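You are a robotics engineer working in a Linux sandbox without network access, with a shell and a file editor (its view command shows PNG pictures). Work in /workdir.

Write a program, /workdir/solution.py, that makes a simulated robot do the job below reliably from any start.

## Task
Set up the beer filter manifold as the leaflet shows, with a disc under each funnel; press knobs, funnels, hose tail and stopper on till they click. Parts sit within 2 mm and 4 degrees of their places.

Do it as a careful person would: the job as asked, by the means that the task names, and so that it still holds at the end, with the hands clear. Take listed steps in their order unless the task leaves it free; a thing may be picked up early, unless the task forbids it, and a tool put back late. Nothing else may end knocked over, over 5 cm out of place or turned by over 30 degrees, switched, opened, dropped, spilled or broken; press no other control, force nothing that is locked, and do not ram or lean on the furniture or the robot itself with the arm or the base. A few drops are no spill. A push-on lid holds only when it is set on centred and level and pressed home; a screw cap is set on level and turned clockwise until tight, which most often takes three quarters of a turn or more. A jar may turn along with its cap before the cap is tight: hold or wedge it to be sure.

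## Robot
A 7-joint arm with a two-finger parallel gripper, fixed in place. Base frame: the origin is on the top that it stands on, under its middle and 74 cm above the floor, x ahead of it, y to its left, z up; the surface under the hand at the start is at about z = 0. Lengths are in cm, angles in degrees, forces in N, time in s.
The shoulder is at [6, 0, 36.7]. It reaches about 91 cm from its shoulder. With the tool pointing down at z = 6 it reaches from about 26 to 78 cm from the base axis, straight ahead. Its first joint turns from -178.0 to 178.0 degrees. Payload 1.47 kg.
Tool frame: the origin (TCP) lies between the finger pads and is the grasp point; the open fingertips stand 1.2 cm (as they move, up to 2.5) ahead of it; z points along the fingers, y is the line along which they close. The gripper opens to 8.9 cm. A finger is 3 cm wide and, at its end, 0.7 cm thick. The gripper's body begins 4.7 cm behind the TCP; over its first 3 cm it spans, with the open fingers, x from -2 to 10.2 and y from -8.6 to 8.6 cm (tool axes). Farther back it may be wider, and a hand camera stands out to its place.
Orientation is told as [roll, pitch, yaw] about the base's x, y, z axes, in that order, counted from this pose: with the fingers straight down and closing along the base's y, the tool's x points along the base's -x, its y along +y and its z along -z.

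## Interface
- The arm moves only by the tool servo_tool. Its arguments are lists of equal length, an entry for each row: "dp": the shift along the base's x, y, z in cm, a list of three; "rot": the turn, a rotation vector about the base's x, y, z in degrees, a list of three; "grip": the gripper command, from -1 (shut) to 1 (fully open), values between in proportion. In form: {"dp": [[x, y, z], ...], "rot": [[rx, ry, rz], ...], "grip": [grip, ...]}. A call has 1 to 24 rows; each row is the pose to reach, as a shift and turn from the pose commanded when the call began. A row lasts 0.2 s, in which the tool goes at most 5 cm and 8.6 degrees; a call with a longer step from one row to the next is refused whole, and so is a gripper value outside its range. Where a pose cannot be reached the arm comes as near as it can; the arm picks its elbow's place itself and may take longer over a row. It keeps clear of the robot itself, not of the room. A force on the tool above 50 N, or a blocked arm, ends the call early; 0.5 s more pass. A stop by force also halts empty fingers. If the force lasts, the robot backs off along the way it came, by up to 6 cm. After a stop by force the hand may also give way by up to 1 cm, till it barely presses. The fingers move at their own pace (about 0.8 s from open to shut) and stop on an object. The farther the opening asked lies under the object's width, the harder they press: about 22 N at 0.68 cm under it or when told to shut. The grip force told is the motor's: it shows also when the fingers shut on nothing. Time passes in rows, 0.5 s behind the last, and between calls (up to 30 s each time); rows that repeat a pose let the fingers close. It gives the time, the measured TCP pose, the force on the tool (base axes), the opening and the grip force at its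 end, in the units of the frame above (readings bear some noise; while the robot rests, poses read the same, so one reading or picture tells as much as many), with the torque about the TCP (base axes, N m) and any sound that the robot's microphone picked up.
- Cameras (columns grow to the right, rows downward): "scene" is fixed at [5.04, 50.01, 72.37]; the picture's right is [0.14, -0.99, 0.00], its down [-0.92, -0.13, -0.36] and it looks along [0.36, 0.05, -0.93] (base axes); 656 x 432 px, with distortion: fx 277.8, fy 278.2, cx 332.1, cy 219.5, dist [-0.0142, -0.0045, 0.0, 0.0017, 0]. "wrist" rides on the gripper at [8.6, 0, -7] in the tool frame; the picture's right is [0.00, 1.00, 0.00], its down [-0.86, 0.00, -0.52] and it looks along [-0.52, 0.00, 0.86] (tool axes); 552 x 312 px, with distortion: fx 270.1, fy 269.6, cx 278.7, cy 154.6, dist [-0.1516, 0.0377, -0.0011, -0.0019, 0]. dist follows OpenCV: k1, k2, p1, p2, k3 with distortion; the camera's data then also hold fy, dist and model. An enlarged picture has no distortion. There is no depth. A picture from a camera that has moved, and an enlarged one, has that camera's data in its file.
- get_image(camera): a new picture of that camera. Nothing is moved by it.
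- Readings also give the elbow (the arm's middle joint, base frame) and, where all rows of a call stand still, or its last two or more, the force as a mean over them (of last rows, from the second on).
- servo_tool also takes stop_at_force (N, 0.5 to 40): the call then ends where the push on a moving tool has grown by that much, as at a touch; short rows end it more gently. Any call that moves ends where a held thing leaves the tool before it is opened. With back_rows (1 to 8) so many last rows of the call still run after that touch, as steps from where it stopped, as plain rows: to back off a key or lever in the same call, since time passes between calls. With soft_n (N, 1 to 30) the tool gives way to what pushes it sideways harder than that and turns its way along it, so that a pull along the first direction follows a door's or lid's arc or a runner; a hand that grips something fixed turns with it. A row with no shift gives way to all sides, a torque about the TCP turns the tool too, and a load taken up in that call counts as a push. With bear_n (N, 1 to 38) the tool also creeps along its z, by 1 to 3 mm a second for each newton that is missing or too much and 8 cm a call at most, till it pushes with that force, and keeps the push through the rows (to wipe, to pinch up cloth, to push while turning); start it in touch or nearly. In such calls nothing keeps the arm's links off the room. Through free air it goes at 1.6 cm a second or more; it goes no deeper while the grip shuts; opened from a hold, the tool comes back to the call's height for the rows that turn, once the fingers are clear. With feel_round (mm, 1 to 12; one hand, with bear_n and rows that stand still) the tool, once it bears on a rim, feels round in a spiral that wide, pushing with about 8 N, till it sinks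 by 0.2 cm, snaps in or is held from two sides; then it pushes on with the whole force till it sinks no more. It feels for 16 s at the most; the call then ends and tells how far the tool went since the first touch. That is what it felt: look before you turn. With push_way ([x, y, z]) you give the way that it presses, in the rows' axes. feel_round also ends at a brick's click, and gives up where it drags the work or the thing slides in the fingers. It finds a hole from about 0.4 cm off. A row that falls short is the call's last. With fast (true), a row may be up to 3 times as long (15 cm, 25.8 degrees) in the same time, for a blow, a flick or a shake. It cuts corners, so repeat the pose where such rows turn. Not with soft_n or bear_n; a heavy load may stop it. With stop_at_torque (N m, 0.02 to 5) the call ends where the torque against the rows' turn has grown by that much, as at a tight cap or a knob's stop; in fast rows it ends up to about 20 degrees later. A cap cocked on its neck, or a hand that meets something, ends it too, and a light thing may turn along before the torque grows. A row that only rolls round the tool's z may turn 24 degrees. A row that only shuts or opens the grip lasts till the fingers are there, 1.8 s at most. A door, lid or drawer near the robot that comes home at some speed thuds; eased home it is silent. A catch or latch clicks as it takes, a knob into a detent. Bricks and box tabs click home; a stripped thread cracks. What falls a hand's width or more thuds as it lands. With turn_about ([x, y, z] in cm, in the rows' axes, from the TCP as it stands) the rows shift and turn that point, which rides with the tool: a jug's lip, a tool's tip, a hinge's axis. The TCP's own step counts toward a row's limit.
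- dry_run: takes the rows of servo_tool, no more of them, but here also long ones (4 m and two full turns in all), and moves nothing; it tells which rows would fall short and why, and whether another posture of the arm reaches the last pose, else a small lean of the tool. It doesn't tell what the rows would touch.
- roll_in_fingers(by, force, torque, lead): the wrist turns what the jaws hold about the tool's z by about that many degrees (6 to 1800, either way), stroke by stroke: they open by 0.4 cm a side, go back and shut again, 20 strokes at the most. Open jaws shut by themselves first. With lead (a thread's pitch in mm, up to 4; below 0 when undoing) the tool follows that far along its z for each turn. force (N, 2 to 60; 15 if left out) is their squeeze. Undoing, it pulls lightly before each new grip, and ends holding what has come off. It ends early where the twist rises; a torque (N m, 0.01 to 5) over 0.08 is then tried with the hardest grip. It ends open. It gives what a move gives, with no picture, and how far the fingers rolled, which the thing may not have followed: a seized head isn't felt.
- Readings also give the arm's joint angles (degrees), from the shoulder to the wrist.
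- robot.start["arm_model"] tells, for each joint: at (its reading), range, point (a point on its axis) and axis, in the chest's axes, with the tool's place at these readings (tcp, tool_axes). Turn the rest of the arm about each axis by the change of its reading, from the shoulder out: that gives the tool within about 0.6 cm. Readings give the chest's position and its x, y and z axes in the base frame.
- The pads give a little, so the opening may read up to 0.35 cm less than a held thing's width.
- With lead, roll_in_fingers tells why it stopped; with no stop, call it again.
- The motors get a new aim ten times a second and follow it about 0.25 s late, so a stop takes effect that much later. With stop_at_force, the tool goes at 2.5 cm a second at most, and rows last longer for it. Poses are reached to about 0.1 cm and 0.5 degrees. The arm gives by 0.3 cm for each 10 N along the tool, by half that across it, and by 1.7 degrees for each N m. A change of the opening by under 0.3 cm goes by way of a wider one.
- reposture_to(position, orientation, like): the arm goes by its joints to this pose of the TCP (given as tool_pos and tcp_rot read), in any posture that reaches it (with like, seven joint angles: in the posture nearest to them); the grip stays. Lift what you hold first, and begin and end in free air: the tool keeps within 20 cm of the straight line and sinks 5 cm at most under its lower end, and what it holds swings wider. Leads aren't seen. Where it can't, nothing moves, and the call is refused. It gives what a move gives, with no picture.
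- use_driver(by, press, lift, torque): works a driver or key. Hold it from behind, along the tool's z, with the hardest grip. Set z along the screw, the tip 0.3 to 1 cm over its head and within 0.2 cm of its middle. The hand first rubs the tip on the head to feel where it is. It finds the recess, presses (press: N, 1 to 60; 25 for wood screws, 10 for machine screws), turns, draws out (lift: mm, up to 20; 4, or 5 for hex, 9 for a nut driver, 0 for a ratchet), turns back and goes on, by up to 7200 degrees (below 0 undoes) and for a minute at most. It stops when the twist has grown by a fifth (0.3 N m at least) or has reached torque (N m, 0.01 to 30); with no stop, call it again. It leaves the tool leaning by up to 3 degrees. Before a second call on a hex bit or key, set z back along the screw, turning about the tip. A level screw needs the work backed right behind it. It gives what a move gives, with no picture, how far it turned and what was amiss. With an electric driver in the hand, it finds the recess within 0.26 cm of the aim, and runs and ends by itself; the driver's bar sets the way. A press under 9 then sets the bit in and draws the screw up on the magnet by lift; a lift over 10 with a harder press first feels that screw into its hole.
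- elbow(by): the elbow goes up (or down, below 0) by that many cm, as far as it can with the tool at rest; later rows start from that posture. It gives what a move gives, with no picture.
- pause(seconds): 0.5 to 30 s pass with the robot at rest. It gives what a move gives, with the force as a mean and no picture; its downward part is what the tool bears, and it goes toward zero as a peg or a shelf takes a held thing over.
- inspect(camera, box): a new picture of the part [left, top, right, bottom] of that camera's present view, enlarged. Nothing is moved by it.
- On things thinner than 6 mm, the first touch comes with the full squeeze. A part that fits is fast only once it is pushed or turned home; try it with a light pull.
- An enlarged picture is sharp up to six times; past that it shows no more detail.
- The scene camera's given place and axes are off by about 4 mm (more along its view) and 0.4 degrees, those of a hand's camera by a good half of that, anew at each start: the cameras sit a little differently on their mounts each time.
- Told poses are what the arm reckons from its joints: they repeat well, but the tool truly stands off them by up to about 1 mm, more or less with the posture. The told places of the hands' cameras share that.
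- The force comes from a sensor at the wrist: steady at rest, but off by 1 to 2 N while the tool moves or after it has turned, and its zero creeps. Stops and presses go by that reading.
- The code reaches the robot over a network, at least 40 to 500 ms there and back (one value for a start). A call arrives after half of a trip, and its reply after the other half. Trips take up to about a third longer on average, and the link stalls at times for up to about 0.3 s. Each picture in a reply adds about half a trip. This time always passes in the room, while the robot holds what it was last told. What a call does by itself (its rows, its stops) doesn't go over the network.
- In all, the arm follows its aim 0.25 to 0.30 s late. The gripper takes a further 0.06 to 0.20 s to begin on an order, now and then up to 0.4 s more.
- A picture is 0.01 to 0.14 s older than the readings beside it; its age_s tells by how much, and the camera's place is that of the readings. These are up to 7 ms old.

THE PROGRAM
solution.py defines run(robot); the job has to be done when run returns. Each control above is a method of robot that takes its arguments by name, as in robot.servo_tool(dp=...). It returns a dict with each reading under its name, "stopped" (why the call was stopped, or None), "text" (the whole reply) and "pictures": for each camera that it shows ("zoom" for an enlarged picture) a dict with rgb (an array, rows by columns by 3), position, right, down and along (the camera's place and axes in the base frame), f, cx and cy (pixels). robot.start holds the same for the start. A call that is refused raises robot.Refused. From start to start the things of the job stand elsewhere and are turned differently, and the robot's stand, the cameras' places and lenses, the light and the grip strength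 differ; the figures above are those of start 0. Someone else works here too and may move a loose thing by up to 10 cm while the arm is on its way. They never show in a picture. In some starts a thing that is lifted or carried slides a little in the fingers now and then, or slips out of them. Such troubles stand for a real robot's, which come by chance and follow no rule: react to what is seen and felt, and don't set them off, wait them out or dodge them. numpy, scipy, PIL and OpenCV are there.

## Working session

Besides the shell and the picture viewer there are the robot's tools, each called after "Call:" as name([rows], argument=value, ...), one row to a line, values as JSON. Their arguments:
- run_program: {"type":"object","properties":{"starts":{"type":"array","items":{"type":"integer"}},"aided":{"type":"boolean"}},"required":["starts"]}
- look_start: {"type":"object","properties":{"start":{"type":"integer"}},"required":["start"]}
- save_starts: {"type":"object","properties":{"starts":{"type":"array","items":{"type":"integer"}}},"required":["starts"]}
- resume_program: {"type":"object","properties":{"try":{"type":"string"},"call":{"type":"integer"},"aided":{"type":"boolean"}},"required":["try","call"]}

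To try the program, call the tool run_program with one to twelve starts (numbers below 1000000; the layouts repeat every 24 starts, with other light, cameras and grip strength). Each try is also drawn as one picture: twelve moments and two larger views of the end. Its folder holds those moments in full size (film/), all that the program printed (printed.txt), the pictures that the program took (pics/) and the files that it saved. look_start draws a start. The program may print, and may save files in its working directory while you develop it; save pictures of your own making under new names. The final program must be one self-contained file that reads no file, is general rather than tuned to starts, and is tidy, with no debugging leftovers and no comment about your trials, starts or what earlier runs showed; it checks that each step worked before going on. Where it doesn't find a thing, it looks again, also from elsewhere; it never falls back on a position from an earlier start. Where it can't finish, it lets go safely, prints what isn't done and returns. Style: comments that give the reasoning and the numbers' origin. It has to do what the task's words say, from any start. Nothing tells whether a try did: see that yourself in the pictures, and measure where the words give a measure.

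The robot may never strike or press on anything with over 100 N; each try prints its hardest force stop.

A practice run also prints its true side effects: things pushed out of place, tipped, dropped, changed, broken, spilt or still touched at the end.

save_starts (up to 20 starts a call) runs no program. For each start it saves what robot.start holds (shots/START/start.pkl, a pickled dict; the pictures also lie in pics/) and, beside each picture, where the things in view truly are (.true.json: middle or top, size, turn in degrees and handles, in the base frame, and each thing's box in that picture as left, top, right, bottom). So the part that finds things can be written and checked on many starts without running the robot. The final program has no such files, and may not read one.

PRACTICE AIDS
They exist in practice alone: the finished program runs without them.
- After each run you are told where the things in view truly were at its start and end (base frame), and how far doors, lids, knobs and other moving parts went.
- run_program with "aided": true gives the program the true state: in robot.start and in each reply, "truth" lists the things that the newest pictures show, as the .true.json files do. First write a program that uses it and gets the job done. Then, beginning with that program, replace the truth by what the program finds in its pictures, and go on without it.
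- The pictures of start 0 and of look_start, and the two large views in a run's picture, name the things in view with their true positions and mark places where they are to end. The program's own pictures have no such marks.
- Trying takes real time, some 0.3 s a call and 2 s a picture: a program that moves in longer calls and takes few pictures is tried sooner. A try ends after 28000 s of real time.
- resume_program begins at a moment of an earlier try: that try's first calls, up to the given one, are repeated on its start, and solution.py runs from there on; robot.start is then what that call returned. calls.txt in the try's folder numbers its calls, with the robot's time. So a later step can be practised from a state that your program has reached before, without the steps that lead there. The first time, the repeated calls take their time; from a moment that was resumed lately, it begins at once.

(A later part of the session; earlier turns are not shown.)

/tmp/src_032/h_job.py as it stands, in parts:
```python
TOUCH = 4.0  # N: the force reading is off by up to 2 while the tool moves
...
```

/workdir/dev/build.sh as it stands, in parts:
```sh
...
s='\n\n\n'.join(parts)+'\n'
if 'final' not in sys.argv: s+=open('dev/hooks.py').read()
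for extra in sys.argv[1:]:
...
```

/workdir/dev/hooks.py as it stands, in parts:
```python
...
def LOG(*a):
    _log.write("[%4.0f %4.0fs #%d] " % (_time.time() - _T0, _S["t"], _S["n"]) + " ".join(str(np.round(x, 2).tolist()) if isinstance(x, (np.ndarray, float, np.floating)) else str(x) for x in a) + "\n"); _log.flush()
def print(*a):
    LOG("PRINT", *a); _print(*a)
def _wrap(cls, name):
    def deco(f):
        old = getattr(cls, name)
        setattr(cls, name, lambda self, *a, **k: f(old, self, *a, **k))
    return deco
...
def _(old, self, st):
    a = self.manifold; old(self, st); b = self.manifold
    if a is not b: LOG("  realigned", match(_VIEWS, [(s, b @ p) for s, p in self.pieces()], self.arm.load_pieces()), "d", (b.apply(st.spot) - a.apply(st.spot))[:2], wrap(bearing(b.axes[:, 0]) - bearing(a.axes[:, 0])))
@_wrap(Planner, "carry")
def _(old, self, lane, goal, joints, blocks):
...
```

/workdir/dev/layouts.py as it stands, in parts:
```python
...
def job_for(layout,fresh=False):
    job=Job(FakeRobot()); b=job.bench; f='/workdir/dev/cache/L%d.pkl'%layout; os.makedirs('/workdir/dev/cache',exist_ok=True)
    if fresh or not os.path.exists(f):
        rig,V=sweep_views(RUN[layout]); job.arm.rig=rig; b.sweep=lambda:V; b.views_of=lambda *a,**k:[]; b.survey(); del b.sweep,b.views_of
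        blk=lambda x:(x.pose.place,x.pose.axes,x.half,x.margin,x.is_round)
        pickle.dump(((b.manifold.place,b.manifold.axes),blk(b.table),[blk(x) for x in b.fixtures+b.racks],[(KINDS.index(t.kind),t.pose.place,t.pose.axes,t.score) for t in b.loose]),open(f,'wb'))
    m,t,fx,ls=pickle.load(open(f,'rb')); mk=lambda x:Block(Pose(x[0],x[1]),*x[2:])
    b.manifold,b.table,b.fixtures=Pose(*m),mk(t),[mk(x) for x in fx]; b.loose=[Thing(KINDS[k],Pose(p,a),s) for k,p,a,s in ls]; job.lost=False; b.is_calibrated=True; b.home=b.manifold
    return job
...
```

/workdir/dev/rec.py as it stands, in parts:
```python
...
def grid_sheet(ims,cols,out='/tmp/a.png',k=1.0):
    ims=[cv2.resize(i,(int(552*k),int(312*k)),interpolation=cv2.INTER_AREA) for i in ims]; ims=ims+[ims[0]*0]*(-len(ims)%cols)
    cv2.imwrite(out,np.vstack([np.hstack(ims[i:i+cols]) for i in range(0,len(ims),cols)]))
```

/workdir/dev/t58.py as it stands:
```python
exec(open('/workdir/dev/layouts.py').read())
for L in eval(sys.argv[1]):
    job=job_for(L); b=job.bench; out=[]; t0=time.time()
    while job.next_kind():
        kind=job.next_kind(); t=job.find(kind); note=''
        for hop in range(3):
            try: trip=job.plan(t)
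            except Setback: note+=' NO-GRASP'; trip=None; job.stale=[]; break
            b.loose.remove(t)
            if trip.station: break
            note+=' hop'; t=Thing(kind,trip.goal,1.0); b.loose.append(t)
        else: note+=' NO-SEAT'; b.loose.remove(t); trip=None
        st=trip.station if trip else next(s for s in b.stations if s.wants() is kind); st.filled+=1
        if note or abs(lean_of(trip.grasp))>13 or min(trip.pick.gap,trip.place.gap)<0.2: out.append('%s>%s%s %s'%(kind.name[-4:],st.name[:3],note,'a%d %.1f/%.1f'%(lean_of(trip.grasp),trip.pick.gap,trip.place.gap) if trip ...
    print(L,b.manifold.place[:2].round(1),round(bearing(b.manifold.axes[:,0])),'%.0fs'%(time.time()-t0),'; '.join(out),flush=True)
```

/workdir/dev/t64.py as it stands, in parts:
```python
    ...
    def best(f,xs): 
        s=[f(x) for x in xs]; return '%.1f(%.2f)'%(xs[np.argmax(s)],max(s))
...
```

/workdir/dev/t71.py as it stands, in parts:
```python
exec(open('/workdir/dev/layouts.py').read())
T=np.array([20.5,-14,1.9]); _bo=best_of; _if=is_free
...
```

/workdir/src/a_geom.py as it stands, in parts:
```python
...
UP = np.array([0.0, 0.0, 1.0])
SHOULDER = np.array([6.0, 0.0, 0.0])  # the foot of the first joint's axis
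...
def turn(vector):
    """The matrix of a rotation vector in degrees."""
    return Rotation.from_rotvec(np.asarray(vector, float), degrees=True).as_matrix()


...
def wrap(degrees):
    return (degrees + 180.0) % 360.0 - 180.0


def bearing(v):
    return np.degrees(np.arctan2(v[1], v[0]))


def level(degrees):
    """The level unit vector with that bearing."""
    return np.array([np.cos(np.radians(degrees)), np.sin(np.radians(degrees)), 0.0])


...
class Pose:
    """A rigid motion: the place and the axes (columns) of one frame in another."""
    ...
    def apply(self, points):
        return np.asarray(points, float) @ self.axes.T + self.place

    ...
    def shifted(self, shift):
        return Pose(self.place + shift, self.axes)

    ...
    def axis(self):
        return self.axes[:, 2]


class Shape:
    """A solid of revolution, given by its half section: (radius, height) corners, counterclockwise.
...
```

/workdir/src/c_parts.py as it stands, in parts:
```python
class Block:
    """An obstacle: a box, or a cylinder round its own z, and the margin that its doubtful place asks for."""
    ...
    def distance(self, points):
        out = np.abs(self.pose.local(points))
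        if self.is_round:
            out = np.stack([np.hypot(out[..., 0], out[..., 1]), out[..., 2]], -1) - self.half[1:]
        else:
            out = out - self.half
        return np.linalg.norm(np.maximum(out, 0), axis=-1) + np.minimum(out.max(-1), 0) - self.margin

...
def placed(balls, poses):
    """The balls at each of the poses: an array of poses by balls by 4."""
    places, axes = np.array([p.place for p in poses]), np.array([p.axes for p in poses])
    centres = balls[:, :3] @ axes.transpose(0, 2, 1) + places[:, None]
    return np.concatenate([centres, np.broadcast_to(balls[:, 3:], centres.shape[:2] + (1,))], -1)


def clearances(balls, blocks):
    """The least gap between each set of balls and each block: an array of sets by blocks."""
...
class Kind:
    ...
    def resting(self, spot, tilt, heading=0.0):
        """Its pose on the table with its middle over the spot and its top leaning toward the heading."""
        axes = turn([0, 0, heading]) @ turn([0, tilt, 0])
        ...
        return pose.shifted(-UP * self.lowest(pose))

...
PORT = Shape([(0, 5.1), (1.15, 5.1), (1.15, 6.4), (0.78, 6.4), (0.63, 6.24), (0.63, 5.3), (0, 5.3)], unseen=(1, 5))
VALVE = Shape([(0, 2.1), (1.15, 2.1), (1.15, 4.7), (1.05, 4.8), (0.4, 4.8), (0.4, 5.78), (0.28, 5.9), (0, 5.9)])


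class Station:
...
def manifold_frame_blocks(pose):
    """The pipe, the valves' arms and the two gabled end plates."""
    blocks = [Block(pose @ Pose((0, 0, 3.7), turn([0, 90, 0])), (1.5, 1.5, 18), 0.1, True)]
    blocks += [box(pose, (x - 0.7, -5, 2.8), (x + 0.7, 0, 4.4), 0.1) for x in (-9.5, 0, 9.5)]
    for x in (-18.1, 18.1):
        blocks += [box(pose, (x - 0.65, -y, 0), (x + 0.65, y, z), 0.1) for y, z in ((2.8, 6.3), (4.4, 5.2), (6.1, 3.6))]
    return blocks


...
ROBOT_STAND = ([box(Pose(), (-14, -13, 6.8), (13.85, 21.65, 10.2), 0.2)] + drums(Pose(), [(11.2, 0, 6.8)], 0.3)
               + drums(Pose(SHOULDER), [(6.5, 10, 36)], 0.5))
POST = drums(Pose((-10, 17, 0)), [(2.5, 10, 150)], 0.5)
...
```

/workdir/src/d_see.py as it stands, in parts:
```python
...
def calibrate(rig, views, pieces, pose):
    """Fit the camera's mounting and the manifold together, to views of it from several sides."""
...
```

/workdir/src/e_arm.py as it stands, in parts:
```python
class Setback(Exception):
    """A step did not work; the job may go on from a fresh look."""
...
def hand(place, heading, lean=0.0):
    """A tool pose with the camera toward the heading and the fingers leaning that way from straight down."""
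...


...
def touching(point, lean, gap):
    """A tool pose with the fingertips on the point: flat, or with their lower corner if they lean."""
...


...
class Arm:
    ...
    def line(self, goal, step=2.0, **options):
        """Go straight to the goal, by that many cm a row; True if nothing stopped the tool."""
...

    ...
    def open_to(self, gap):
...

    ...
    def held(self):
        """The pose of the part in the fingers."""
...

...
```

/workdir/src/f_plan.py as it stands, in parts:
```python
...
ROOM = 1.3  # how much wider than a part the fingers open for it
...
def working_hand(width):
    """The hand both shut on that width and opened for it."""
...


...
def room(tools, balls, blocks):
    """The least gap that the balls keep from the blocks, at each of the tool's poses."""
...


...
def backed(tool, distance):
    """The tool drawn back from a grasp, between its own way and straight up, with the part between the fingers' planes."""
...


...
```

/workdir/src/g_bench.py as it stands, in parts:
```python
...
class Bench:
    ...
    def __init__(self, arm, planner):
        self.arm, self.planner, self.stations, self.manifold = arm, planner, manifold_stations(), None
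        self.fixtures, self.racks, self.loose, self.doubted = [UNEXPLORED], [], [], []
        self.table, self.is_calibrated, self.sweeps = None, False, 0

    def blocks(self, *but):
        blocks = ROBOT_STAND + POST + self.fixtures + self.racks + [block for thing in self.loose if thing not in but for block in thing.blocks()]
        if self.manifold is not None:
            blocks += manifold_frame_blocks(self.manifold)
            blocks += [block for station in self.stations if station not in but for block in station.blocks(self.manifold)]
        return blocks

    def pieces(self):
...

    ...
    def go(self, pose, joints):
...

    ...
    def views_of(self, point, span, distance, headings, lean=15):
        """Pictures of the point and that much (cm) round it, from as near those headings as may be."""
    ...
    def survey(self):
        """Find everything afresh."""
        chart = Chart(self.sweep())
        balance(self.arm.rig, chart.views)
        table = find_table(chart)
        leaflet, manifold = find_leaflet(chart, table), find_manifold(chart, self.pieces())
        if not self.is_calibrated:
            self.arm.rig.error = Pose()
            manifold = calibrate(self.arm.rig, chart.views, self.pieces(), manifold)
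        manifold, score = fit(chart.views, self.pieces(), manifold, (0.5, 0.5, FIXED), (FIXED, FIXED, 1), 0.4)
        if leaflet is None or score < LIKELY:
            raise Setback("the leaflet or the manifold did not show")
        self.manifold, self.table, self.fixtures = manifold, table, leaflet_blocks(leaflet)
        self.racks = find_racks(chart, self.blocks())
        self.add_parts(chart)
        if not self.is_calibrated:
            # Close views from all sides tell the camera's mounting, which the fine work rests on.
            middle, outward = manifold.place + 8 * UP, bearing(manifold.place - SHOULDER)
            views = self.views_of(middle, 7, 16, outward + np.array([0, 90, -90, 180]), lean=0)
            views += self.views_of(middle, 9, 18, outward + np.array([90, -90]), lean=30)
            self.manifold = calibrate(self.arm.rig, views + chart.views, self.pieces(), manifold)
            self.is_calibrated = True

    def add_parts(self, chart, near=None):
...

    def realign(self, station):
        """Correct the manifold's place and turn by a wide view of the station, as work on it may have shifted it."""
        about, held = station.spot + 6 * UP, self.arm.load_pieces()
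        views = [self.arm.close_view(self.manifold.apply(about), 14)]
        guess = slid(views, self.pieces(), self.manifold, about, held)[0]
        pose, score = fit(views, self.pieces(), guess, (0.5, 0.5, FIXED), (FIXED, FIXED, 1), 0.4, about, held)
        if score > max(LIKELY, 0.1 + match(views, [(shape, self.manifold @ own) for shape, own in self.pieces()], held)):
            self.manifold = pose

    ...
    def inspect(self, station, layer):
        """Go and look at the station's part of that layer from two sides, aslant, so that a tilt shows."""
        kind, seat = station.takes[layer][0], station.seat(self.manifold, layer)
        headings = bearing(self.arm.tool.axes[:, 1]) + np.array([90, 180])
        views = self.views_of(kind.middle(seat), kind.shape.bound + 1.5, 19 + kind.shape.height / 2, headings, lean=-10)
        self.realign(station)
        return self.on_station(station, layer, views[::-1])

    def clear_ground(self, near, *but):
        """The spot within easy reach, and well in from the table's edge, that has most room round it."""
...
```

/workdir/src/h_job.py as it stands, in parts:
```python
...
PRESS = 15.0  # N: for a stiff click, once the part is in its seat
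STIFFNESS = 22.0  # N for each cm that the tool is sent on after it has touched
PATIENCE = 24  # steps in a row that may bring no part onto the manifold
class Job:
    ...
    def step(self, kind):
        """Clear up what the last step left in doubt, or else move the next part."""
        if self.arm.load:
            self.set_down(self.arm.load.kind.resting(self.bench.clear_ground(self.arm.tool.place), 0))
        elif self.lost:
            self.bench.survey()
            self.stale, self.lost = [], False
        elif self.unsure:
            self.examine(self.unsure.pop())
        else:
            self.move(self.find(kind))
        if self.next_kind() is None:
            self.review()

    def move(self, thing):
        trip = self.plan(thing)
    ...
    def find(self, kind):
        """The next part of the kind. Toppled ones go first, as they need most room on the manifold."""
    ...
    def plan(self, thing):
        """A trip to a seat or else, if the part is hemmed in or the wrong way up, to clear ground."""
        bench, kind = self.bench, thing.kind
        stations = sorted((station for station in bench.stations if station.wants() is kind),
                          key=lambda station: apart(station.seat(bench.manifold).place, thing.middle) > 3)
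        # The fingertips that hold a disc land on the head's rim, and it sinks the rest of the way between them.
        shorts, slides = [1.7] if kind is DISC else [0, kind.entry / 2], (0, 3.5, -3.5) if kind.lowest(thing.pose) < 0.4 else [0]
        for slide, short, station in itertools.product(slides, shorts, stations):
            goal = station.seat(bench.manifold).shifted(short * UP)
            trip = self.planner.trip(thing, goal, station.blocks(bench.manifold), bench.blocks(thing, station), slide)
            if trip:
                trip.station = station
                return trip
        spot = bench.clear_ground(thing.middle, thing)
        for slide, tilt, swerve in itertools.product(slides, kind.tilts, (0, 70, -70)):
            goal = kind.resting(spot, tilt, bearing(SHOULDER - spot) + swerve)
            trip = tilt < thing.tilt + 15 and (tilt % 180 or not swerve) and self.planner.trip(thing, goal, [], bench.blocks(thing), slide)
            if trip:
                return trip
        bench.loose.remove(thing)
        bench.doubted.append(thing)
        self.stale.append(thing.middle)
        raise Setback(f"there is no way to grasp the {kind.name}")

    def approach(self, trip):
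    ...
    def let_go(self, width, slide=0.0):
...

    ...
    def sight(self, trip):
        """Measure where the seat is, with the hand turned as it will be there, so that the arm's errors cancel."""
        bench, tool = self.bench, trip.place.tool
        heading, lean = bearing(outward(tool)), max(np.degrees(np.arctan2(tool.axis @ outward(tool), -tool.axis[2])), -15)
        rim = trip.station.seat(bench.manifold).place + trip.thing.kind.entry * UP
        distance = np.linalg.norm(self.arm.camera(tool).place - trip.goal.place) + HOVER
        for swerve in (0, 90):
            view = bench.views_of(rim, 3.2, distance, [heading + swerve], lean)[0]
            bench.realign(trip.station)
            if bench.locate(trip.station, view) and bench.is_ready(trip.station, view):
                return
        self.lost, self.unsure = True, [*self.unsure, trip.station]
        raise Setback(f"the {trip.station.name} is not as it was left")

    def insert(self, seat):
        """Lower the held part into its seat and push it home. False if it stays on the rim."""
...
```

```bash
cd /workdir && python - <<'E'
import sys; sys.path.insert(0,'dev'); from sub import sub
sub('g_bench.py',("""    def blocks(self, *but):
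        blocks = ROBOT_STAND + POST + self.fixtures + self.racks + [block for thing in self.loose if thing not in but for block in thing.blocks()]
        if self.manifold is not None:
            blocks += manifold_frame_blocks(self.manifold)
            blocks += [block for station in self.stations if station not in but for block in station.blocks(self.manifold)]
        return blocks
""","""    def surroundings(self, *but):
        loose = [block for thing in self.loose if thing not in but for block in thing.blocks()]
        return ROBOT_STAND + POST + self.fixtures + self.racks + loose

    def manifold_blocks(self, pose, *but):
        return manifold_frame_blocks(pose) + [block for station in self.stations if station not in but for block in station.blocks(pose)]

    def blocks(self, *but):
        return self.surroundings(*but) + (self.manifold_blocks(self.manifold, *but) if self.manifold else [])

    def can_shift(self, shift):
        \"\"\"Can the manifold be drawn that way without meeting anything or leaving the table?\"\"\"
        points = np.array(list(itertools.product(np.arange(-18.6, 19), np.arange(-6, 6.1), np.arange(0.4, 19, 1.5))))
        points = points[np.min([block.distance(points) for block in self.manifold_blocks(Pose())], axis=0) < 0]
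        balls = placed(np.c_[points, np.full(len(points), 0.7)], [self.manifold.shifted(shift * t) for t in np.linspace(0, 1, 12)])
        gaps = clearances(balls, self.surroundings())
        return (gaps.min(0) > np.minimum(gaps[0] - 0.1, 0.3)).all() and self.table.distance(balls[-1, :, :3]).max() < -3
"""),
("""        self.table, self.is_calibrated, self.sweeps = None, False, 0
""","""        self.table, self.home, self.sweeps = None, None, 0  # home is where the manifold was first measured
"""),
("""        if not self.is_calibrated:
            self.arm.rig.error""","""        if self.home is None:
            self.arm.rig.error"""),
("""        if not self.is_calibrated:
            # Close""","""        if self.home is None:
            # Close"""),
("""            self.manifold = calibrate(self.arm.rig, views + chart.views, self.pieces(), manifold)
            self.is_calibrated = True
""","""            self.manifold = self.home = calibrate(self.arm.rig, views + chart.views, self.pieces(), manifold)
"""))
sub('h_job.py',("""            self.move(self.find(kind))
        if""","""            self.move(self.find(kind))
            back = self.bench.home.place - self.bench.manifold.place
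            if np.linalg.norm(back) > 3 and self.bench.can_shift(back):
                self.shove(back)
        if"""),
("""        spot = bench.clear_ground(thing.middle, thing)
        for slide, tilt, swerve in itertools.product(slides, kind.tilts, (0, 70, -70)):
            goal = kind.resting(spot, tilt, bearing(SHOULDER - spot) + swerve)
            trip = tilt < thing.tilt + 15 and (tilt % 180 or not swerve) and self.planner.trip(thing, goal, [], bench.blocks(thing), slide)
            if trip:
                return trip
        bench.loose.remove(thing)
        bench.doubted.append(thing)
        self.stale.append(thing.middle)
        raise Setback(f"there is no way to grasp the {kind.name}")
""","""        trip = self.hop(thing, slides, bench.blocks(thing))
        if trip:
            return trip
        if self.make_room(thing, slides):
            raise Setback(f"the manifold had to be drawn away from the {kind.name}")
        bench.loose.remove(thing)
        bench.doubted.append(thing)
        self.stale.append(thing.middle)
        raise Setback(f"there is no way to grasp the {kind.name}")

    def hop(self, thing, slides, blocks):
        \"\"\"A trip to clear ground that leaves the part as near upright as may be, or None.\"\"\"
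        spot = self.bench.clear_ground(thing.middle, thing)
        for slide, tilt, swerve in itertools.product(slides, thing.kind.tilts, (0, 70, -70)):
            goal = thing.kind.resting(spot, tilt, bearing(SHOULDER - spot) + swerve)
            trip = tilt < thing.tilt + 15 and (tilt % 180 or not swerve) and self.planner.trip(thing, goal, [], blocks, slide)
            if trip:
                return trip
        return None

    def make_room(self, thing, slides):
        \"\"\"Draw the manifold as little as lets the hand get at the part. False if that is no help.\"\"\"
        bench, others = self.bench, self.bench.surroundings(thing)
        trip = self.hop(thing, slides, others)
        for far, way in itertools.product((4, 8, 12, 16) if trip else [], range(0, 360, 45)):
            shift = far * bench.manifold.axes @ level(way)
            # A part of the shift has to be enough, as the pipe may slip between the pads.
            blocks = others + bench.manifold_blocks(bench.manifold.shifted(0.8 * shift))
            stances = (self.planner.stance(thing.pose, trip.grasp, blocks, True, slide) for slide in slides)
            if bench.can_shift(shift) and any(stances) and self.shove(shift):
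                return True
        return False

    def shove(self, shift):
        \"\"\"Take the manifold by the pipe, beside the middle socket, and draw it over the table. False if it can't be held.\"\"\"
        arm, bench, middle = self.arm, self.bench, self.bench.stations[-2]
        balls, along = working_hand(2 * PIPE), bearing(bench.manifold.axes[:, 0])
        # The fingertips reach 1.2 cm below the pipe's axis.
        tools = [touching(bench.manifold.apply([x, 0, 2.5]), 0, 2 * PIPE) for x in (-4.75, 4.75)]
        tools = [hand(tool.place, along + back, lean) for tool, back, lean in itertools.product(tools, (0, 180), (0, 15, -15))]
        tools = [tool for tool, gap in zip(tools, room(tools, balls, bench.manifold_blocks(bench.manifold)[1:])) if gap > 0]
        ways = [[tool.shifted(shift * share) for share in (1, 0.5, 0)] + [backed(tool, 10)] for tool in tools]
        stance = self.planner.best(ways, balls, bench.surroundings(), 0.2)
        if stance is None:
            return False
        arm.open_to(2 * PIPE + ROOM)
        bench.go(stance.arrival, stance.joints)
        if arm.line(stance.tool.shifted(-shift), 0.4, stop_at_force=TOUCH):
            arm.open_to(0)
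            start = arm.tool.place
            arm.shift(shift, 0.4, stop_at_force=DRAG)
            bench.manifold = bench.manifold.shifted((arm.tool.place - start) * [1, 1, 0])
        self.let_go(2 * PIPE)
        bench.views_of(bench.manifold.place + 6 * UP, 14, 28, [along + 90])
        bench.realign(middle)
        return True
"""),
("""STIFFNESS = 22.0""","""DRAG = 20.0  # N: the bare manifold slides at 7, so more than this means that it has met something
STIFFNESS = 22.0"""))
sub('c_parts.py',("""    blocks = [Block(pose @ Pose((0, 0, 3.7), turn([0, 90, 0])), (1.5, 1.5, 18), 0.1, True)]""","""    blocks = [Block(pose @ Pose((0, 0, 3.7), turn([0, 90, 0])), (PIPE, PIPE, 18), 0.1, True)]"""),
("""VALVE = Shape([(0, 2.1), (1.15, 2.1), (1.15, 4.7), (1.05, 4.8), (0.4, 4.8), (0.4, 5.78), (0.28, 5.9), (0, 5.9)])
""","""VALVE = Shape([(0, 2.1), (1.15, 2.1), (1.15, 4.7), (1.05, 4.8), (0.4, 4.8), (0.4, 5.78), (0.28, 5.9), (0, 5.9)])
PIPE = 1.5  # the radius of the pipe that joins them
"""))
E
python - <<'E'
s=open('/workdir/dev/t58.py').read()
s=s.replace("""    job=job_for(L); b=job.bench; out=[]; t0=time.time()
""","""    job=job_for(L); b=job.bench; out=[]; t0=time.time()
    def shove(shift):
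        out.append('SHOVE%s'%shift.round(1).tolist()); b.manifold=b.manifold.shifted(shift); return True
    job.shove=shove
""").replace("""            except Setback: note+=' NO-GRASP'; trip=None; job.stale=[]; break""","""            except Setback as e:
                if 'drawn' in str(e): continue
                note+=' NO-GRASP'; trip=None; job.stale=[]; break""").replace("""st.filled+=1
""","""st.filled+=1
        back=b.home.place-b.manifold.place
        if np.linalg.norm(back)>3 and b.can_shift(back): shove(back)
""")
open('/workdir/dev/t58.py','w').write(s)
E
(OMP_NUM_THREADS=1 python dev/t58.py "[18,14]" > /tmp/e.txt 2>&1 & OMP_NUM_THREADS=1 python dev/t58.py "[22,19,20]" > /tmp/o.txt 2>&1; wait); cat /tmp/e.txt /tmp/o.txt
```

```text
18 [25.1 10.2] -91 78s knob>rig a-25 5.8/0.8; SHOVE[0.1, 12.0, 0.0]; SHOVE[-0.1, -12.0, -0.0]; pper>bla a-25 0.4/0.9
14 [32.2 16.9] -91 45s head>lef a55 1.8/2.6
22 [22.6 21.2] -104 66s knob>rig a-25 5.1/0.3; tail>red a-25 4.5/0.9
19 [26.4 14.6] -87 46s 
20 [30.1 14. ] -86 22s 
```

```bash
cd /workdir && python - <<'E'
import sys; sys.path.insert(0,'dev'); from sub import sub
sub('g_bench.py',("""    def realign(self, station):
        \"\"\"Correct the manifold's place and turn by a wide view of the station, as work on it may have shifted it.\"\"\"
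        about, held = station.spot + 6 * UP,""","""    def realign(self, spot):
        \"\"\"Correct the manifold's place and turn by a wide view round that spot of it, as work may have shifted it.\"\"\"
        about, held = spot + 6 * UP,"""),("self.realign(station)","self.realign(station.spot)"))
sub('h_job.py',("bench.realign(trip.station)","bench.realign(trip.station.spot)"),("bench.realign(middle)","bench.realign(np.zeros(3))"),
("""        arm, bench, middle = self.arm, self.bench, self.bench.stations[-2]
        balls, along""","""        arm, bench = self.arm, self.bench
        balls, along"""),
("""            bench.manifold = bench.manifold.shifted((arm.tool.place - start) * [1, 1, 0])
""","""            bench.manifold = bench.manifold.shifted((arm.tool.place - start) * [1, 1, 0])
        else:
            self.planner.failed.append(stance.arrival)
"""))
s=open('dev/hooks.py').read()
s=s.replace("(b.apply(st.spot) - a.apply(st.spot))[:2]","(b.apply(st) - a.apply(st))[:2]")
s=s.replace('''@_wrap(Planner, "carry")''','''@_wrap(Job, "shove")
def _(old, self, shift):
    a = self.bench.manifold; r = old(self, shift); b = self.bench.manifold; LOG("SHOVE", r, shift, "moved", b.place - a.place, wrap(bearing(b.axes[:, 0]) - bearing(a.axes[:, 0]))); return r
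@_wrap(Planner, "carry")''')
open('dev/hooks.py','w').write(s)
s=open('dev/layouts.py').read().replace("b.is_calibrated=True; ",""); open('dev/layouts.py','w').write(s)
E
dev/build.sh
```

```text
2112 lines
```

Call:
run_program(starts=[42,40,46])

```text
start 42: the program ran to its end; ended at 1461 s after 564 calls; force stops 0; side effects: none; picture: runs/042_start42/film.png
truly, at the start (base frame, cm): filter manifold middle [25.0, 10.1, 4.1], turned -91.0 degrees; filter head middle [36.5, -6.9, 2.7], turned -161.0 degrees; sintered disc middle [27.4, -15.8, 2.1], turned -96.0 degrees; funnel lid middle [39.3, 30.5, 1.4], turned -113.0 degrees; filter head middle [8.0, -37.7, 2.7], turned 104.0 degrees; sintered disc middle [26.6, -23.7, 2.1], turned -96.0 degrees; funnel lid middle [35.5, 44.2, 1.4], turned 70.0 degrees; filter head middle [44.3, -35.8, 2.7], turned 101.0 degrees; sintered disc middle [25.8, -31.7, 2.1], turned -96.0 degrees; funnel lid middle [-2.6, 30.9, 1.4], turned -96.0 degrees; filter funnel middle [11.4, 27.6, 3.4], turned 63.0 degrees; valve knob middle [35.9, 14.8, 1.0], turned 89.0 degrees; filter funnel middle [0.5, 43.9, 3.4], turned 134.0 degrees; valve knob middle [18.9, 55.6, 1.0], turned -94.0 degrees; filter funnel middle [33.2, 61.9, 3.4], turned 136.0 degrees; valve knob middle [42.9, 42.5, 1.0], turned 111.0 degrees
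truly, at the end (base frame, cm): filter manifold middle [24.7, 11.2, 4.1], turned -90.0 degrees; filter head middle [36.5, -6.9, 2.7], turned -161.0 degrees; sintered disc middle [27.4, -15.8, 2.1], turned -96.0 degrees; funnel lid middle [39.3, 30.5, 1.4], turned -113.0 degrees; filter head middle [8.0, -37.7, 2.7], turned 104.0 degrees; sintered disc middle [26.6, -23.7, 2.1], turned -96.0 degrees; funnel lid middle [35.5, 44.2, 1.4], turned 70.0 degrees; filter head middle [44.3, -35.8, 2.7], turned 101.0 degrees; sintered disc middle [25.8, -31.7, 2.1], turned -96.0 degrees; funnel lid middle [-2.6, 30.9, 1.4], turned -96.0 degrees; filter funnel middle [11.4, 27.6, 3.4], turned 63.0 degrees; valve knob middle [19.6, 20.7, 5.8], turned 132.0 degrees; filter funnel middle [0.5, 43.9, 3.4], turned 134.0 degrees; valve knob middle [19.6, 1.7, 5.8], turned -52.0 degrees; filter funnel middle [33.2, 61.9, 3.4], turned 136.0 degrees; valve knob middle [19.6, 11.2, 5.8], turned 122.0 degrees
Looking again, as the valve knob is not home.
Looking again, as the manifold had to be drawn away from the stopper.
Looking again, as the manifold had to be drawn away from the stopper.
Looking again, as the manifold had to be drawn away from the stopper.
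Looking again, as the manifold had to be drawn away from the stopper.
Looking again, as the manifold had to be drawn away from the stopper.
Looking again, as the manifold had to be drawn away from the stopper.
Looking again, as the manifold had to be drawn away from the stopper.
Looking again, as the manifold had to be drawn away from the stopper.
Looking again, as the manifold had to be drawn away from the stopper.
Looking again, as the manifold had to be drawn away from the stopper.
Looking again, as the manifold had to be drawn away from the stopper.
Looking again, as the manifold had to be drawn away from the stopper.
Looking again, as the manifold had to be drawn away from the stopper.
Looking again, as the manifold had to be drawn away from the stopper.
Looking again, as the manifold had to be drawn away from the stopper.
Looking again, as the manifold had to be drawn away from the stopper.
Looking again, as the manifold had to be drawn away from the stopper.
Looking again, as the manifold had to be drawn away from the stopper.
Looking again, as the manifold had to be drawn away from the stopper.
Looking again, as the manifold had to be drawn away from the stopper.
Looking again, as the manifold had to be drawn away from the stopper.
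Looking again, as the manifold had to be drawn away from the stopper.
Looking again, as the manifold had to be drawn away from the stopper.
Looking again, as the manifold had to be drawn away from the stopper.
Stopped, as a stopper could not be put on.
Not done: the stopper on the black port.
Not done: the filter head on the left socket.
Not done: the disc on the left socket.
Not done: the funnel on the left socket.
Not done: the lid on the left socket.
Not done: the filter head on the middle socket.
Not done: the disc on the middle socket.
Not done: the funnel on the middle socket.
Not done: the lid on the middle socket.
Not done: the filter head on the right socket.
Not done: the disc on the right socket.
Not done: the funnel on the right socket.
Not done: the lid on the right socket.

start 40: the program ran to its end; ended at 1391 s after 712 calls; force stops 0; side effects: none; picture: runs/042_start40/film.png
truly, at the start (base frame, cm): filter manifold middle [31.1, 1.8, 4.1], turned -91.0 degrees; filter head middle [45.4, -10.3, 2.7], turned -2.0 degrees; sintered disc middle [32.5, -23.4, 2.1], turned -79.0 degrees; funnel lid middle [43.2, 7.3, 1.4], turned 99.0 degrees; filter head middle [15.8, -46.8, 2.7], turned -73.0 degrees; sintered disc middle [34.1, -31.3, 2.1], turned -79.0 degrees; funnel lid middle [44.5, 22.9, 1.4], turned 117.0 degrees; filter head middle [51.0, -39.8, 2.7], turned -85.0 degrees; sintered disc middle [35.6, -39.1, 2.1], turned -79.0 degrees; funnel lid middle [25.1, 52.8, 1.4], turned 89.0 degrees; filter funnel middle [45.9, 32.3, 3.4], turned 29.0 degrees; valve knob middle [21.3, 19.8, 1.0], turned -52.0 degrees; filter funnel middle [7.2, 31.6, 3.4], turned 176.0 degrees; valve knob middle [32.0, 34.5, 1.0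], turned 78.0 degrees; filter funnel middle [27.5, 43.1, 3.4], turned 138.0 degrees; valve knob middle [36.9, 43.6, 1.0], turned -142.0 degrees
truly, at the end (base frame, cm): filter manifold middle [31.0, 1.8, 4.1], turned -91.0 degrees; filter head middle [45.4, -10.3, 2.7], turned -2.0 degrees; sintered disc middle [32.5, -23.4, 2.1], turned -79.0 degrees; funnel lid middle [43.2, 7.3, 1.4], turned 99.0 degrees; filter head middle [15.8, -46.8, 2.7], turned -73.0 degrees; sintered disc middle [34.1, -31.3, 2.1], turned -79.0 degrees; funnel lid middle [44.5, 22.9, 1.4], turned 117.0 degrees; filter head middle [51.0, -39.8, 2.7], turned -85.0 degrees; sintered disc middle [35.6, -39.1, 2.1], turned -79.0 degrees; funnel lid middle [25.1, 52.8, 1.4], turned 89.0 degrees; filter funnel middle [45.9, 32.3, 3.4], turned 29.0 degrees; valve knob middle [26.2, 11.4, 5.8], turned -35.0 degrees; filter funnel middle [7.2, 31.6, 3.4], turned 176.0 degrees; valve knob middle [26.0, 1.9, 5.8], turned 131.0 degrees; filter funnel middle [27.5, 43.1, 3.4], turned 138.0 degrees; valve knob middle [25.8, -7.6, 5.8], turned -141.0 degrees
Looking again, as the valve knob is not home.
Looking again, as it slipped out of the fingers.
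Looking again, as the valve knob is not home.
Looking again, as the stopper lies otherwise than it seemed.
Stopped, as a stopper could not be put on.
Not done: the stopper on the black port.
Not done: the filter head on the left socket.
Not done: the disc on the left socket.
Not done: the funnel on the left socket.
Not done: the lid on the left socket.
Not done: the filter head on the middle socket.
Not done: the disc on the middle socket.
Not done: the funnel on the middle socket.
Not done: the lid on the middle socket.
Not done: the filter head on the right socket.
Not done: the disc on the right socket.
Not done: the funnel on the right socket.
Not done: the lid on the right socket.

start 46: the program ran to its end; ended at 1346 s after 733 calls; force stops 0; side effects: none; picture: runs/042_start46/film.png
truly, at the start (base frame, cm): filter manifold middle [22.4, 21.3, 4.1], turned -103.0 degrees; filter head middle [7.4, -26.2, 2.7], turned 7.0 degrees; sintered disc middle [30.7, -6.7, 2.1], turned -93.0 degrees; funnel lid middle [22.3, 46.9, 1.4], turned 158.0 degrees; filter head middle [10.1, -35.3, 2.7], turned 137.0 degrees; sintered disc middle [30.2, -14.7, 2.1], turned -93.0 degrees; funnel lid middle [35.7, 46.8, 1.4], turned 98.0 degrees; filter head middle [20.5, -22.1, 3.7], turned -92.0 degrees; sintered disc middle [29.8, -22.7, 2.1], turned -93.0 degrees; funnel lid middle [34.0, 72.5, 1.4], turned 35.0 degrees; filter funnel middle [29.3, 57.1, 3.4], turned 6.0 degrees; valve knob middle [41.8, 31.2, 1.0], turned 92.0 degrees; filter funnel middle [11.8, 51.2, 3.4], turned 54.0 degrees; valve knob middle [41.2, 17.4, 1.0], turned 10.0 degrees; filter funnel middle [11.7, 65.5, 3.4], turned -103.0 degrees; valve knob middle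 [51.8, 52.6, 1.0], turned -31.0 degrees
truly, at the end (base frame, cm): filter manifold middle [22.3, 21.3, 4.1], turned -103.0 degrees; filter head middle [22.5, 21.3, 8.3], turned 134.0 degrees; sintered disc middle [24.8, 30.6, 10.9], turned -22.0 degrees; funnel lid middle [22.3, 46.9, 1.4], turned 158.0 degrees; filter head middle [20.3, 12.1, 8.3], turned -154.0 degrees; sintered disc middle [22.4, 21.3, 10.9], turned 25.0 degrees; funnel lid middle [35.7, 46.8, 1.4], turned 98.0 degrees; filter head middle [24.8, 30.5, 8.3], turned 68.0 degrees; sintered disc middle [20.3, 12.8, 11.1], turned -87.0 degrees; funnel lid middle [34.0, 72.5, 1.4], turned 35.0 degrees; filter funnel middle [29.3, 57.1, 3.4], turned 6.0 degrees; valve knob middle [17.5, 22.5, 5.8], turned -90.0 degrees; filter funnel middle [11.8, 51.2, 3.4], turned 54.0 degrees; valve knob middle [19.7, 31.7, 5.8], turned 112.0 degrees; filter funnel middle [11.7, 65.5, 3.4], turned -103.0 degrees; valve knob middle [15.2, 13.2, 5.8], turned 82.0 degrees
Looking again, as the stopper lies otherwise than it seemed.
Looking again, as the stopper is not where it was.
Looking again, as the stopper lies otherwise than it seemed.
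Looking again, as the disc is not home.
Stopped, as a disc could not be put on.
Not done: the funnel on the left socket.
Not done: the lid on the left socket.
Not done: the funnel on the middle socket.
Not done: the lid on the middle socket.
Not done: the disc on the right socket.
Not done: the funnel on the right socket.
Not done: the lid on the right socket.
```

```bash
cd /workdir && python dev/brief.py runs/042_start42 | head -30 | cut -c1-330; python dev/brief.py runs/042_start40 | head -48 | cut -c1-230; python dev/brief.py runs/042_start46 | head -60 | cut -c1-230
```

```text
===== runs/042_start42
   #72 found 17; weak:  
#104 PLAN valve knob [42.77, 42.49, 0.0] t0 -> middle valve a-13 w2.4 tip [-0.09, 0.56] gaps 2.84 0.84
   #137 PRINT Looking again, as the valve knob is not home. 
   #151 PRESSED ['snap'] 
#160 PLAN valve knob [18.82, 55.69, 0.0] t0 -> right valve a-25 w2.4 tip [-0.71, 0.84] gaps 4.73 0.84
#194 PLAN hose tail [37.57, -28.23, 0.0] t0 -> red port a-13 w2.1 tip [-1.2, 1.81] gaps 0.36 1.19
   #222 FEEL [0.29, 0.03, 1.05] 
   #226 check hose tail True 0.5 dz 0.1 off 0.04 tilt 0.26 views 1 
   #240 SHOVE True [0.11, 12.0, 0.0] moved [-0.15, 0.38, 0.0] 0.2 
   #240 PRINT Looking again, as the manifold had to be drawn away from the stopper. 
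   #254 SHOVE True [0.06, 12.0, 0.0] moved [-0.13, 0.43, 0.0] 0.0 
   #254 PRINT Looking again, as the manifold had to be drawn away from the stopper. 
   #268 realigned 0.7 d [0.02, -0.38] 0.03 
   #268 SHOVE True [0.06, 12.0, 0.0] moved [-0.02, 0.0, 0.0] 0.03 
   #268 PRINT Looking again, as the manifold had to be drawn away from the stopper. 
   #282 SHOVE True [0.06, 12.0, 0.0] moved [-0.05, 0.21, 0.0] 0.0 
   #282 PRINT Looking again, as the manifold had to be drawn away from the stopper. 
   #296 SHOVE True [5.68, 5.63, 0.0] moved [0.02, 0.01, 0.0] 0.0 
   #296 PRINT Looking again, as the manifold had to be drawn away from the stopper. 
   #310 SHOVE True [5.68, 5.63, 0.0] moved [-0.08, -0.08, 0.0] 0.09 
   #310 PRINT Looking again, as the manifold had to be drawn away from the stopper. 
   #324 SHOVE True [5.68, 5.64, -0.0] moved [0.03, 0.06, 0.0] 0.0 
   #324 PRINT Looking again, as the manifold had to be drawn away from the stopper. 
   #338 SHOVE True [5.68, 5.64, -0.0] moved [0.0, 0.03, 0.0] 0.0 
   #338 PRINT Looking again, as the manifold had to be drawn away from the stopper. 
   #352 SHOVE True [5.68, 5.64, -0.0] moved [-0.03, -0.1, 0.0] 0.05 
   #352 PRINT Looking again, as the manifold had to be drawn away from the stopper. 
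   #366 SHOVE True [5.67, 5.64, -0.0] moved [0.02, 0.02, 0.0] 0.0 
   #366 PRINT Looking again, as the manifold had to be drawn away from the stopper. 
===== runs/042_start40
   #73 found 17; weak:  
#73 PLAN valve knob [21.32, 19.78, 0.0] t0 -> left valve a0 w2.4 tip [0.0, 0.25] gaps 1.5 0.82
   #105 PRINT Looking again, as the valve knob is not home. 
   #118 PRESSED ['snap'] 
#153 PLAN valve knob [36.85, 43.62, 0.0] t0 -> right valve a-6 w2.4 tip [-0.06, 0.4] gaps 4.16 0.84
   #172 PRINT Looking again, as it slipped out of the fingers. 
   #173 STOPPED stopped in row 1: the held thing left the tool; the commanded pose is now the measured one [37.13, 43.64, 8.88] [0.1, 0.2, 0.4] 0.0 
   #182 look_round [37.14, 43.65, 8.9] gone [] new [('valve knob', [36.8, 43.1, 1.0], 0, np.float64(0.93))] 
#182 PLAN valve knob [36.76, 43.11, 0.0] t0 -> right valve a-6 w2.4 tip [-0.06, 0.4] gaps 4.07 0.85
   #212 PRINT Looking again, as the valve knob is not home. 
   #225 PRESSED ['snap'] 
#260 PLAN stopper [40.52, -29.75, 0.0] t0 -> black port a0 w2.1 tip [0.0, 1.55] gaps 2.8 0.35
   #270 PRINT Looking again, as the stopper lies otherwise than it seemed. 
#270 PLAN stopper [40.54, -29.84, 3.21] t179 -> [2.03, -37.79, 3.2] a-115 w2.1 tip [-1.24, 1.61] gaps 0.41 10.98
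#292 PLAN stopper [2.04, -37.81, 3.2] t179 -> [2.03, -37.79, 3.2] a-115 w2.1 tip [-1.24, 1.61] gaps 10.83 10.91
#312 PLAN stopper [2.01, -37.84, 3.2] t179 -> [2.03, -37.79, 3.2] a-115 w2.1 tip [-1.24, 1.61] gaps 10.94 10.91
#330 PLAN stopper [1.99, -37.84, 3.2] t179 -> [2.03, -37.79, 3.2] a-115 w2.1 tip [-1.24, 1.61] gaps 10.95 10.91
#350 PLAN stopper [2.06, -37.85, 3.2] t179 -> [2.03, -37.79, 3.2] a-115 w2.1 tip [-1.24, 1.61] gaps 10.9 10.91
#369 PLAN stopper [2.06, -37.8, 3.2] t179 -> [2.03, -37.79, 3.2] a-115 w2.1 tip [-1.24, 1.61] gaps 10.93 10.91
#389 PLAN stopper [1.97, -37.85, 3.2] t179 -> [2.03, -37.79, 3.2] a-115 w2.1 tip [-1.24, 1.61] gaps 10.97 10.91
#406 PLAN stopper [1.99, -37.81, 3.2] t179 -> [2.03, -37.79, 3.2] a-115 w2.1 tip [-1.24, 1.61] gaps 10.97 10.91
#426 PLAN stopper [1.98, -37.79, 3.2] t179 -> [2.03, -37.79, 3.2] a-115 w2.1 tip [-1.24, 1.61] gaps 10.95 10.91
#446 PLAN stopper [1.99, -37.83, 3.2] t179 -> [2.03, -37.79, 3.2] a-115 w2.1 tip [-1.24, 1.61] gaps 10.97 10.91
#466 PLAN stopper [1.98, -37.82, 3.2] t179 -> [2.03, -37.79, 3.2] a-115 w2.1 tip [-1.24, 1.61] gaps 10.97 10.91
#486 PLAN stopper [2.01, -37.78, 3.2] t179 -> [2.03, -37.79, 3.2] a-115 w2.1 tip [-1.24, 1.61] gaps 10.97 10.91
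#506 PLAN stopper [2.01, -37.83, 3.2] t179 -> [2.03, -37.79, 3.2] a-115 w2.1 tip [-1.24, 1.61] gaps 10.94 10.91
#526 PLAN stopper [2.03, -37.77, 3.2] t179 -> [2.03, -37.79, 3.2] a-115 w2.1 tip [-1.24, 1.61] gaps 10.97 10.91
#543 PLAN stopper [2.0, -37.84, 3.2] t179 -> [2.03, -37.79, 3.2] a-115 w2.1 tip [-1.24, 1.61] gaps 10.99 10.91
#560 PLAN stopper [2.02, -37.87, 3.2] t179 -> [2.03, -37.79, 3.2] a-115 w2.1 tip [-1.24, 1.61] gaps 10.96 10.91
#580 PLAN stopper [1.98, -37.85, 3.2] t179 -> [2.03, -37.79, 3.2] a-115 w2.1 tip [-1.24, 1.61] gaps 10.98 10.91
#597 PLAN stopper [1.96, -37.82, 3.2] t179 -> [2.03, -37.79, 3.2] a-115 w2.1 tip [-1.24, 1.61] gaps 11.0 10.91
#617 PLAN stopper [1.97, -37.83, 3.2] t179 -> [2.03, -37.79, 3.2] a-115 w2.1 tip [-1.24, 1.61] gaps 10.98 10.91
#637 PLAN stopper [2.04, -37.77, 3.2] t179 -> [2.03, -37.79, 3.2] a-115 w2.1 tip [-1.24, 1.61] gaps 10.88 10.91
#656 PLAN stopper [2.04, -37.84, 3.2] t179 -> [2.03, -37.79, 3.2] a-115 w2.1 tip [-1.24, 1.61] gaps 10.92 10.91
#676 PLAN stopper [1.98, -37.86, 3.2] t179 -> [2.03, -37.79, 3.2] a-115 w2.1 tip [-1.24, 1.61] gaps 10.95 10.91
#693 PLAN stopper [2.02, -37.8, 3.2] t179 -> [2.03, -37.79, 3.2] a-115 w2.1 tip [-1.24, 1.61] gaps 10.9 10.91
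   #710 PRINT Stopped, as a stopper could not be put on. 
   #712 END (1070s)
===== runs/042_start46
   #72 found 17; weak:  
#139 PLAN valve knob [51.64, 52.52, 0.0] t0 -> right valve a-25 w2.4 tip [0.61, 0.83] gaps 5.36 0.21
   #168 FEEL [0.41, -0.0, 0.79] 
#172 PLAN hose tail [36.03, 7.49, 0.0] t0 -> red port a-25 w2.1 tip [-0.17, 1.74] gaps 4.16 0.92
#204 PLAN stopper [31.93, -31.06, 1.0] t0 -> black port a0 w2.1 tip [0.0, 1.55] gaps 4.12 0.36
   #216 look 0.8 d [0.08, -0.06, -1.0] tilt 0.0 low 0.0 along% -0.91 
   #216 PRINT Looking again, as the stopper lies otherwise than it seemed. 
#216 PLAN stopper [32.01, -31.12, 0.0] t0 -> black port a0 w2.1 tip [0.0, 1.55] gaps 4.08 0.42
   #235 look none 
   #236 PRINT Looking again, as the stopper is not where it was. 
   #245 look_round [32.0, -31.13, 1.6] gone [] new [('stopper', [28.9, -34.9, 2.6], 0, np.float64(0.86))] 
#245 PLAN stopper [28.88, -34.9, 1.0] t0 -> black port a0 w2.1 tip [0.0, 1.55] gaps 6.37 0.36
   #259 look 0.67 d [-0.02, -0.01, -1.0] tilt 0.0 low 0.0 along% -1.03 
   #259 PRINT Looking again, as the stopper lies otherwise than it seemed. 
#507 PLAN disc [29.77, -22.66, 1.8] t0 -> right socket a-6 w4.0 tip [0.98, -0.91] gaps 0.32 3.71
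   #540 check disc False 0.79 dz 0.24 off 0.58 tilt 7.33 views 1 
   #540 PRINT Looking again, as the disc is not home. 
   #547 check disc False 0.71 dz 0.27 off 0.6 tilt 8.36 views 2 
   #555 check disc False 0.8 dz 0.23 off 0.76 tilt 7.42 views 2 
   #566 check disc False 0.87 dz 0.26 off 0.84 tilt 7.85 views 2 
   #573 check disc False 0.7 dz 0.31 off 0.58 tilt 8.73 views 2 
   #580 check disc False 0.79 dz 0.21 off 0.61 tilt 7.52 views 2 
   #588 check disc False 0.8 dz 0.26 off 0.78 tilt 7.67 views 2 
   #599 check disc False 0.81 dz 0.29 off 0.86 tilt 7.46 views 2 
   #606 check disc False 0.7 dz 0.27 off 0.63 tilt 7.42 views 2 
   #613 check disc False 0.79 dz 0.25 off 0.61 tilt 7.52 views 2 
   #621 check disc False 0.8 dz 0.24 off 0.75 tilt 7.46 views 2 
   #632 check disc False 0.85 dz 0.24 off 0.82 tilt 7.89 views 2 
   #639 check disc False 0.76 dz 0.26 off 0.6 tilt 7.47 views 2 
   #646 check disc False 0.77 dz 0.28 off 0.59 tilt 7.69 views 2 
   #654 check disc False 0.76 dz 0.3 off 0.78 tilt 7.68 views 2 
   #665 check disc False 0.75 dz 0.25 off 0.85 tilt 4.57 views 2 
   #672 check disc False 0.7 dz 0.27 off 0.6 tilt 8.4 views 2 
   #679 check disc False 0.78 dz 0.25 off 0.6 tilt 7.45 views 2 
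   #687 check disc False 0.77 dz 0.27 off 0.78 tilt 7.6 views 2 
   #698 check disc False 0.72 dz 0.26 off 0.84 tilt 4.5 views 2 
   #705 check disc False 0.8 dz 0.25 off 0.61 tilt 7.48 views 2 
   #712 check disc False 0.76 dz 0.32 off 0.61 tilt 7.92 views 2 
   #720 check disc False 0.71 dz 0.15 off 0.8 tilt 3.28 views 2 
   #731 check disc False 0.85 dz 0.25 off 0.84 tilt 7.77 views 2 
   #731 PRINT Stopped, as a disc could not be put on. 
   #733 END (930s)
```

```bash
cd /workdir && sed -n 226,241p runs/042_start42/calls.txt; grep -n "#2[234][0-9]\]" runs/042_start42/log.txt | cut -c1-250; echo; awk -F'#' '$2+0>=507 && $2+0<=566' runs/042_start46/log.txt | cut -c1-220; ls runs/042_start46/m5[0-6]*; python - <<'E'
exec(open('dev/rec.py').read())
fs=sorted(glob.glob('runs/042_start46/m5[1-5]*.jpg'))
grid_sheet([cv2.imread(f) for f in fs[:9]],3,k=0.8); print(fs[:9])
E
```

```text
226 409.8 s inspect
227 436.1 s servo_tool
228 437.9 s reposture_to
229 439.6 s reposture_to
230 445.2 s servo_tool
231 446.2 s servo_tool
232 448.1 s servo_tool
233 449.7 s servo_tool
234 451.3 s servo_tool
235 453.6 s servo_tool
236 455.3 s reposture_to
237 456.9 s reposture_to
238 458.3 s pause
239 458.6 s inspect
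240 459.0 s inspect
241 484.9 s servo_tool
46:[ 306  405s #222]     STOPPED stopped in row 3: it sank and bears again, or is held from two sides; the commanded pose is now the measured one [24.89, -4.85, 9.25] [0.5, 0.0, 0.5] 2.08
47:[ 306  405s #222]   FEEL [0.29, 0.03, 1.05]
48:[ 307  406s #223]   insert True [0.05, -0.01, -0.02] F [0.24, 0.25, -1.08] ['snap']
49:[ 310  410s #226]   check hose tail True 0.5 dz 0.1 off 0.04 tilt 0.26 views 1
50:[ 360  458s #240]   realigned 0.71 d [-0.08, -0.12] 0.2
51:[ 360  458s #240] SHOVE True [0.11, 12.0, 0.0] moved [-0.15, 0.38, 0.0] 0.2
52:[ 360  458s #240] PRINT Looking again, as the manifold had to be drawn away from the stopper.

[ 691  989s #507]   check disc True 0.97 dz -0.03 off 0.12 tilt 0.51 views 1
[ 696  989s #507] PLAN disc [29.77, -22.66, 1.8] t0 -> right socket a-6 w4.0 tip [0.98, -0.91] gaps 0.32 3.71
[ 701  997s #511]   seat True 0.91 d [0.02, 0.03]
[ 701  997s #511]   free disc False 0.0 dz 0.45 off 0.08 tilt 5.54 views 1
[ 702  997s #511]   below filter head True 0.91 dz -0.0 off 0.0 tilt 0.07 views 1
[ 707 1007s #516]   look 0.9 d [0.02, -0.07, 0.0] tilt 0.0 low 1.8 along% 0.52
[ 711 1012s #519]   look 0.77 d [0.06, -0.02, 0.0] tilt 0.0 low 1.8 along% 0.69
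[ 718 1025s #526]   took err [0.02, 0.03, -0.04] gap 3.92 F [0.2, -0.3, -0.1]
[ 725 1035s #529]   carry True len 46.23 of 36.3 s 9.7 calls 3 dj 29.33
[ 726 1035s #530]   unmoved True 0.7 if moved [0.45, 0.08, 0.02]
[ 727 1035s #531]   load 0.87 d [-0.0, 0.02, -0.09] turn [-0.61, 1.14, 0.06]
[ 734 1046s #537]   insert True [-0.13, 0.04, -1.39] F [0.26, 0.25, -0.54] []
[ 737 1050s #539]   SQUARED
[ 738 1050s #540]   check disc False 0.79 dz 0.24 off 0.58 tilt 7.33 views 1
[ 738 1050s #540] PRINT Looking again, as the disc is not home.
[ 744 1059s #547]   check disc False 0.71 dz 0.27 off 0.6 tilt 8.36 views 2
[ 744 1059s #547]   SQUARED
[ 752 1070s #555]   check disc False 0.8 dz 0.23 off 0.76 tilt 7.42 views 2
[ 752 1070s #555]   SQUARED
[ 763 1088s #566]   check disc False 0.87 dz 0.26 off 0.84 tilt 7.85 views 2
[ 763 1088s #566]   SQUARED
runs/042_start46/m507_checkdisc.jpg
runs/042_start46/m511_belowhead.jpg
runs/042_start46/m511_seat.jpg
runs/042_start46/m516_lookdisc.jpg
runs/042_start46/m519_lookdisc.jpg
runs/042_start46/m531_loaddisc.jpg
runs/042_start46/m540_checkdisc.jpg
runs/042_start46/m547_checkdisc.jpg
runs/042_start46/m555_checkdisc.jpg
runs/042_start46/m566_checkdisc.jpg
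['runs/042_start46/m511_belowhead.jpg', 'runs/042_start46/m511_seat.jpg', 'runs/042_start46/m516_lookdisc.jpg', 'runs/042_start46/m519_lookdisc.jpg', 'runs/042_start46/m531_loaddisc.jpg', 'runs/042_start46/m540_checkdisc.jpg', 'runs/042_start46/m547_checkdisc.jpg', 'runs/042_start46/m555_checkdisc.jpg']
```

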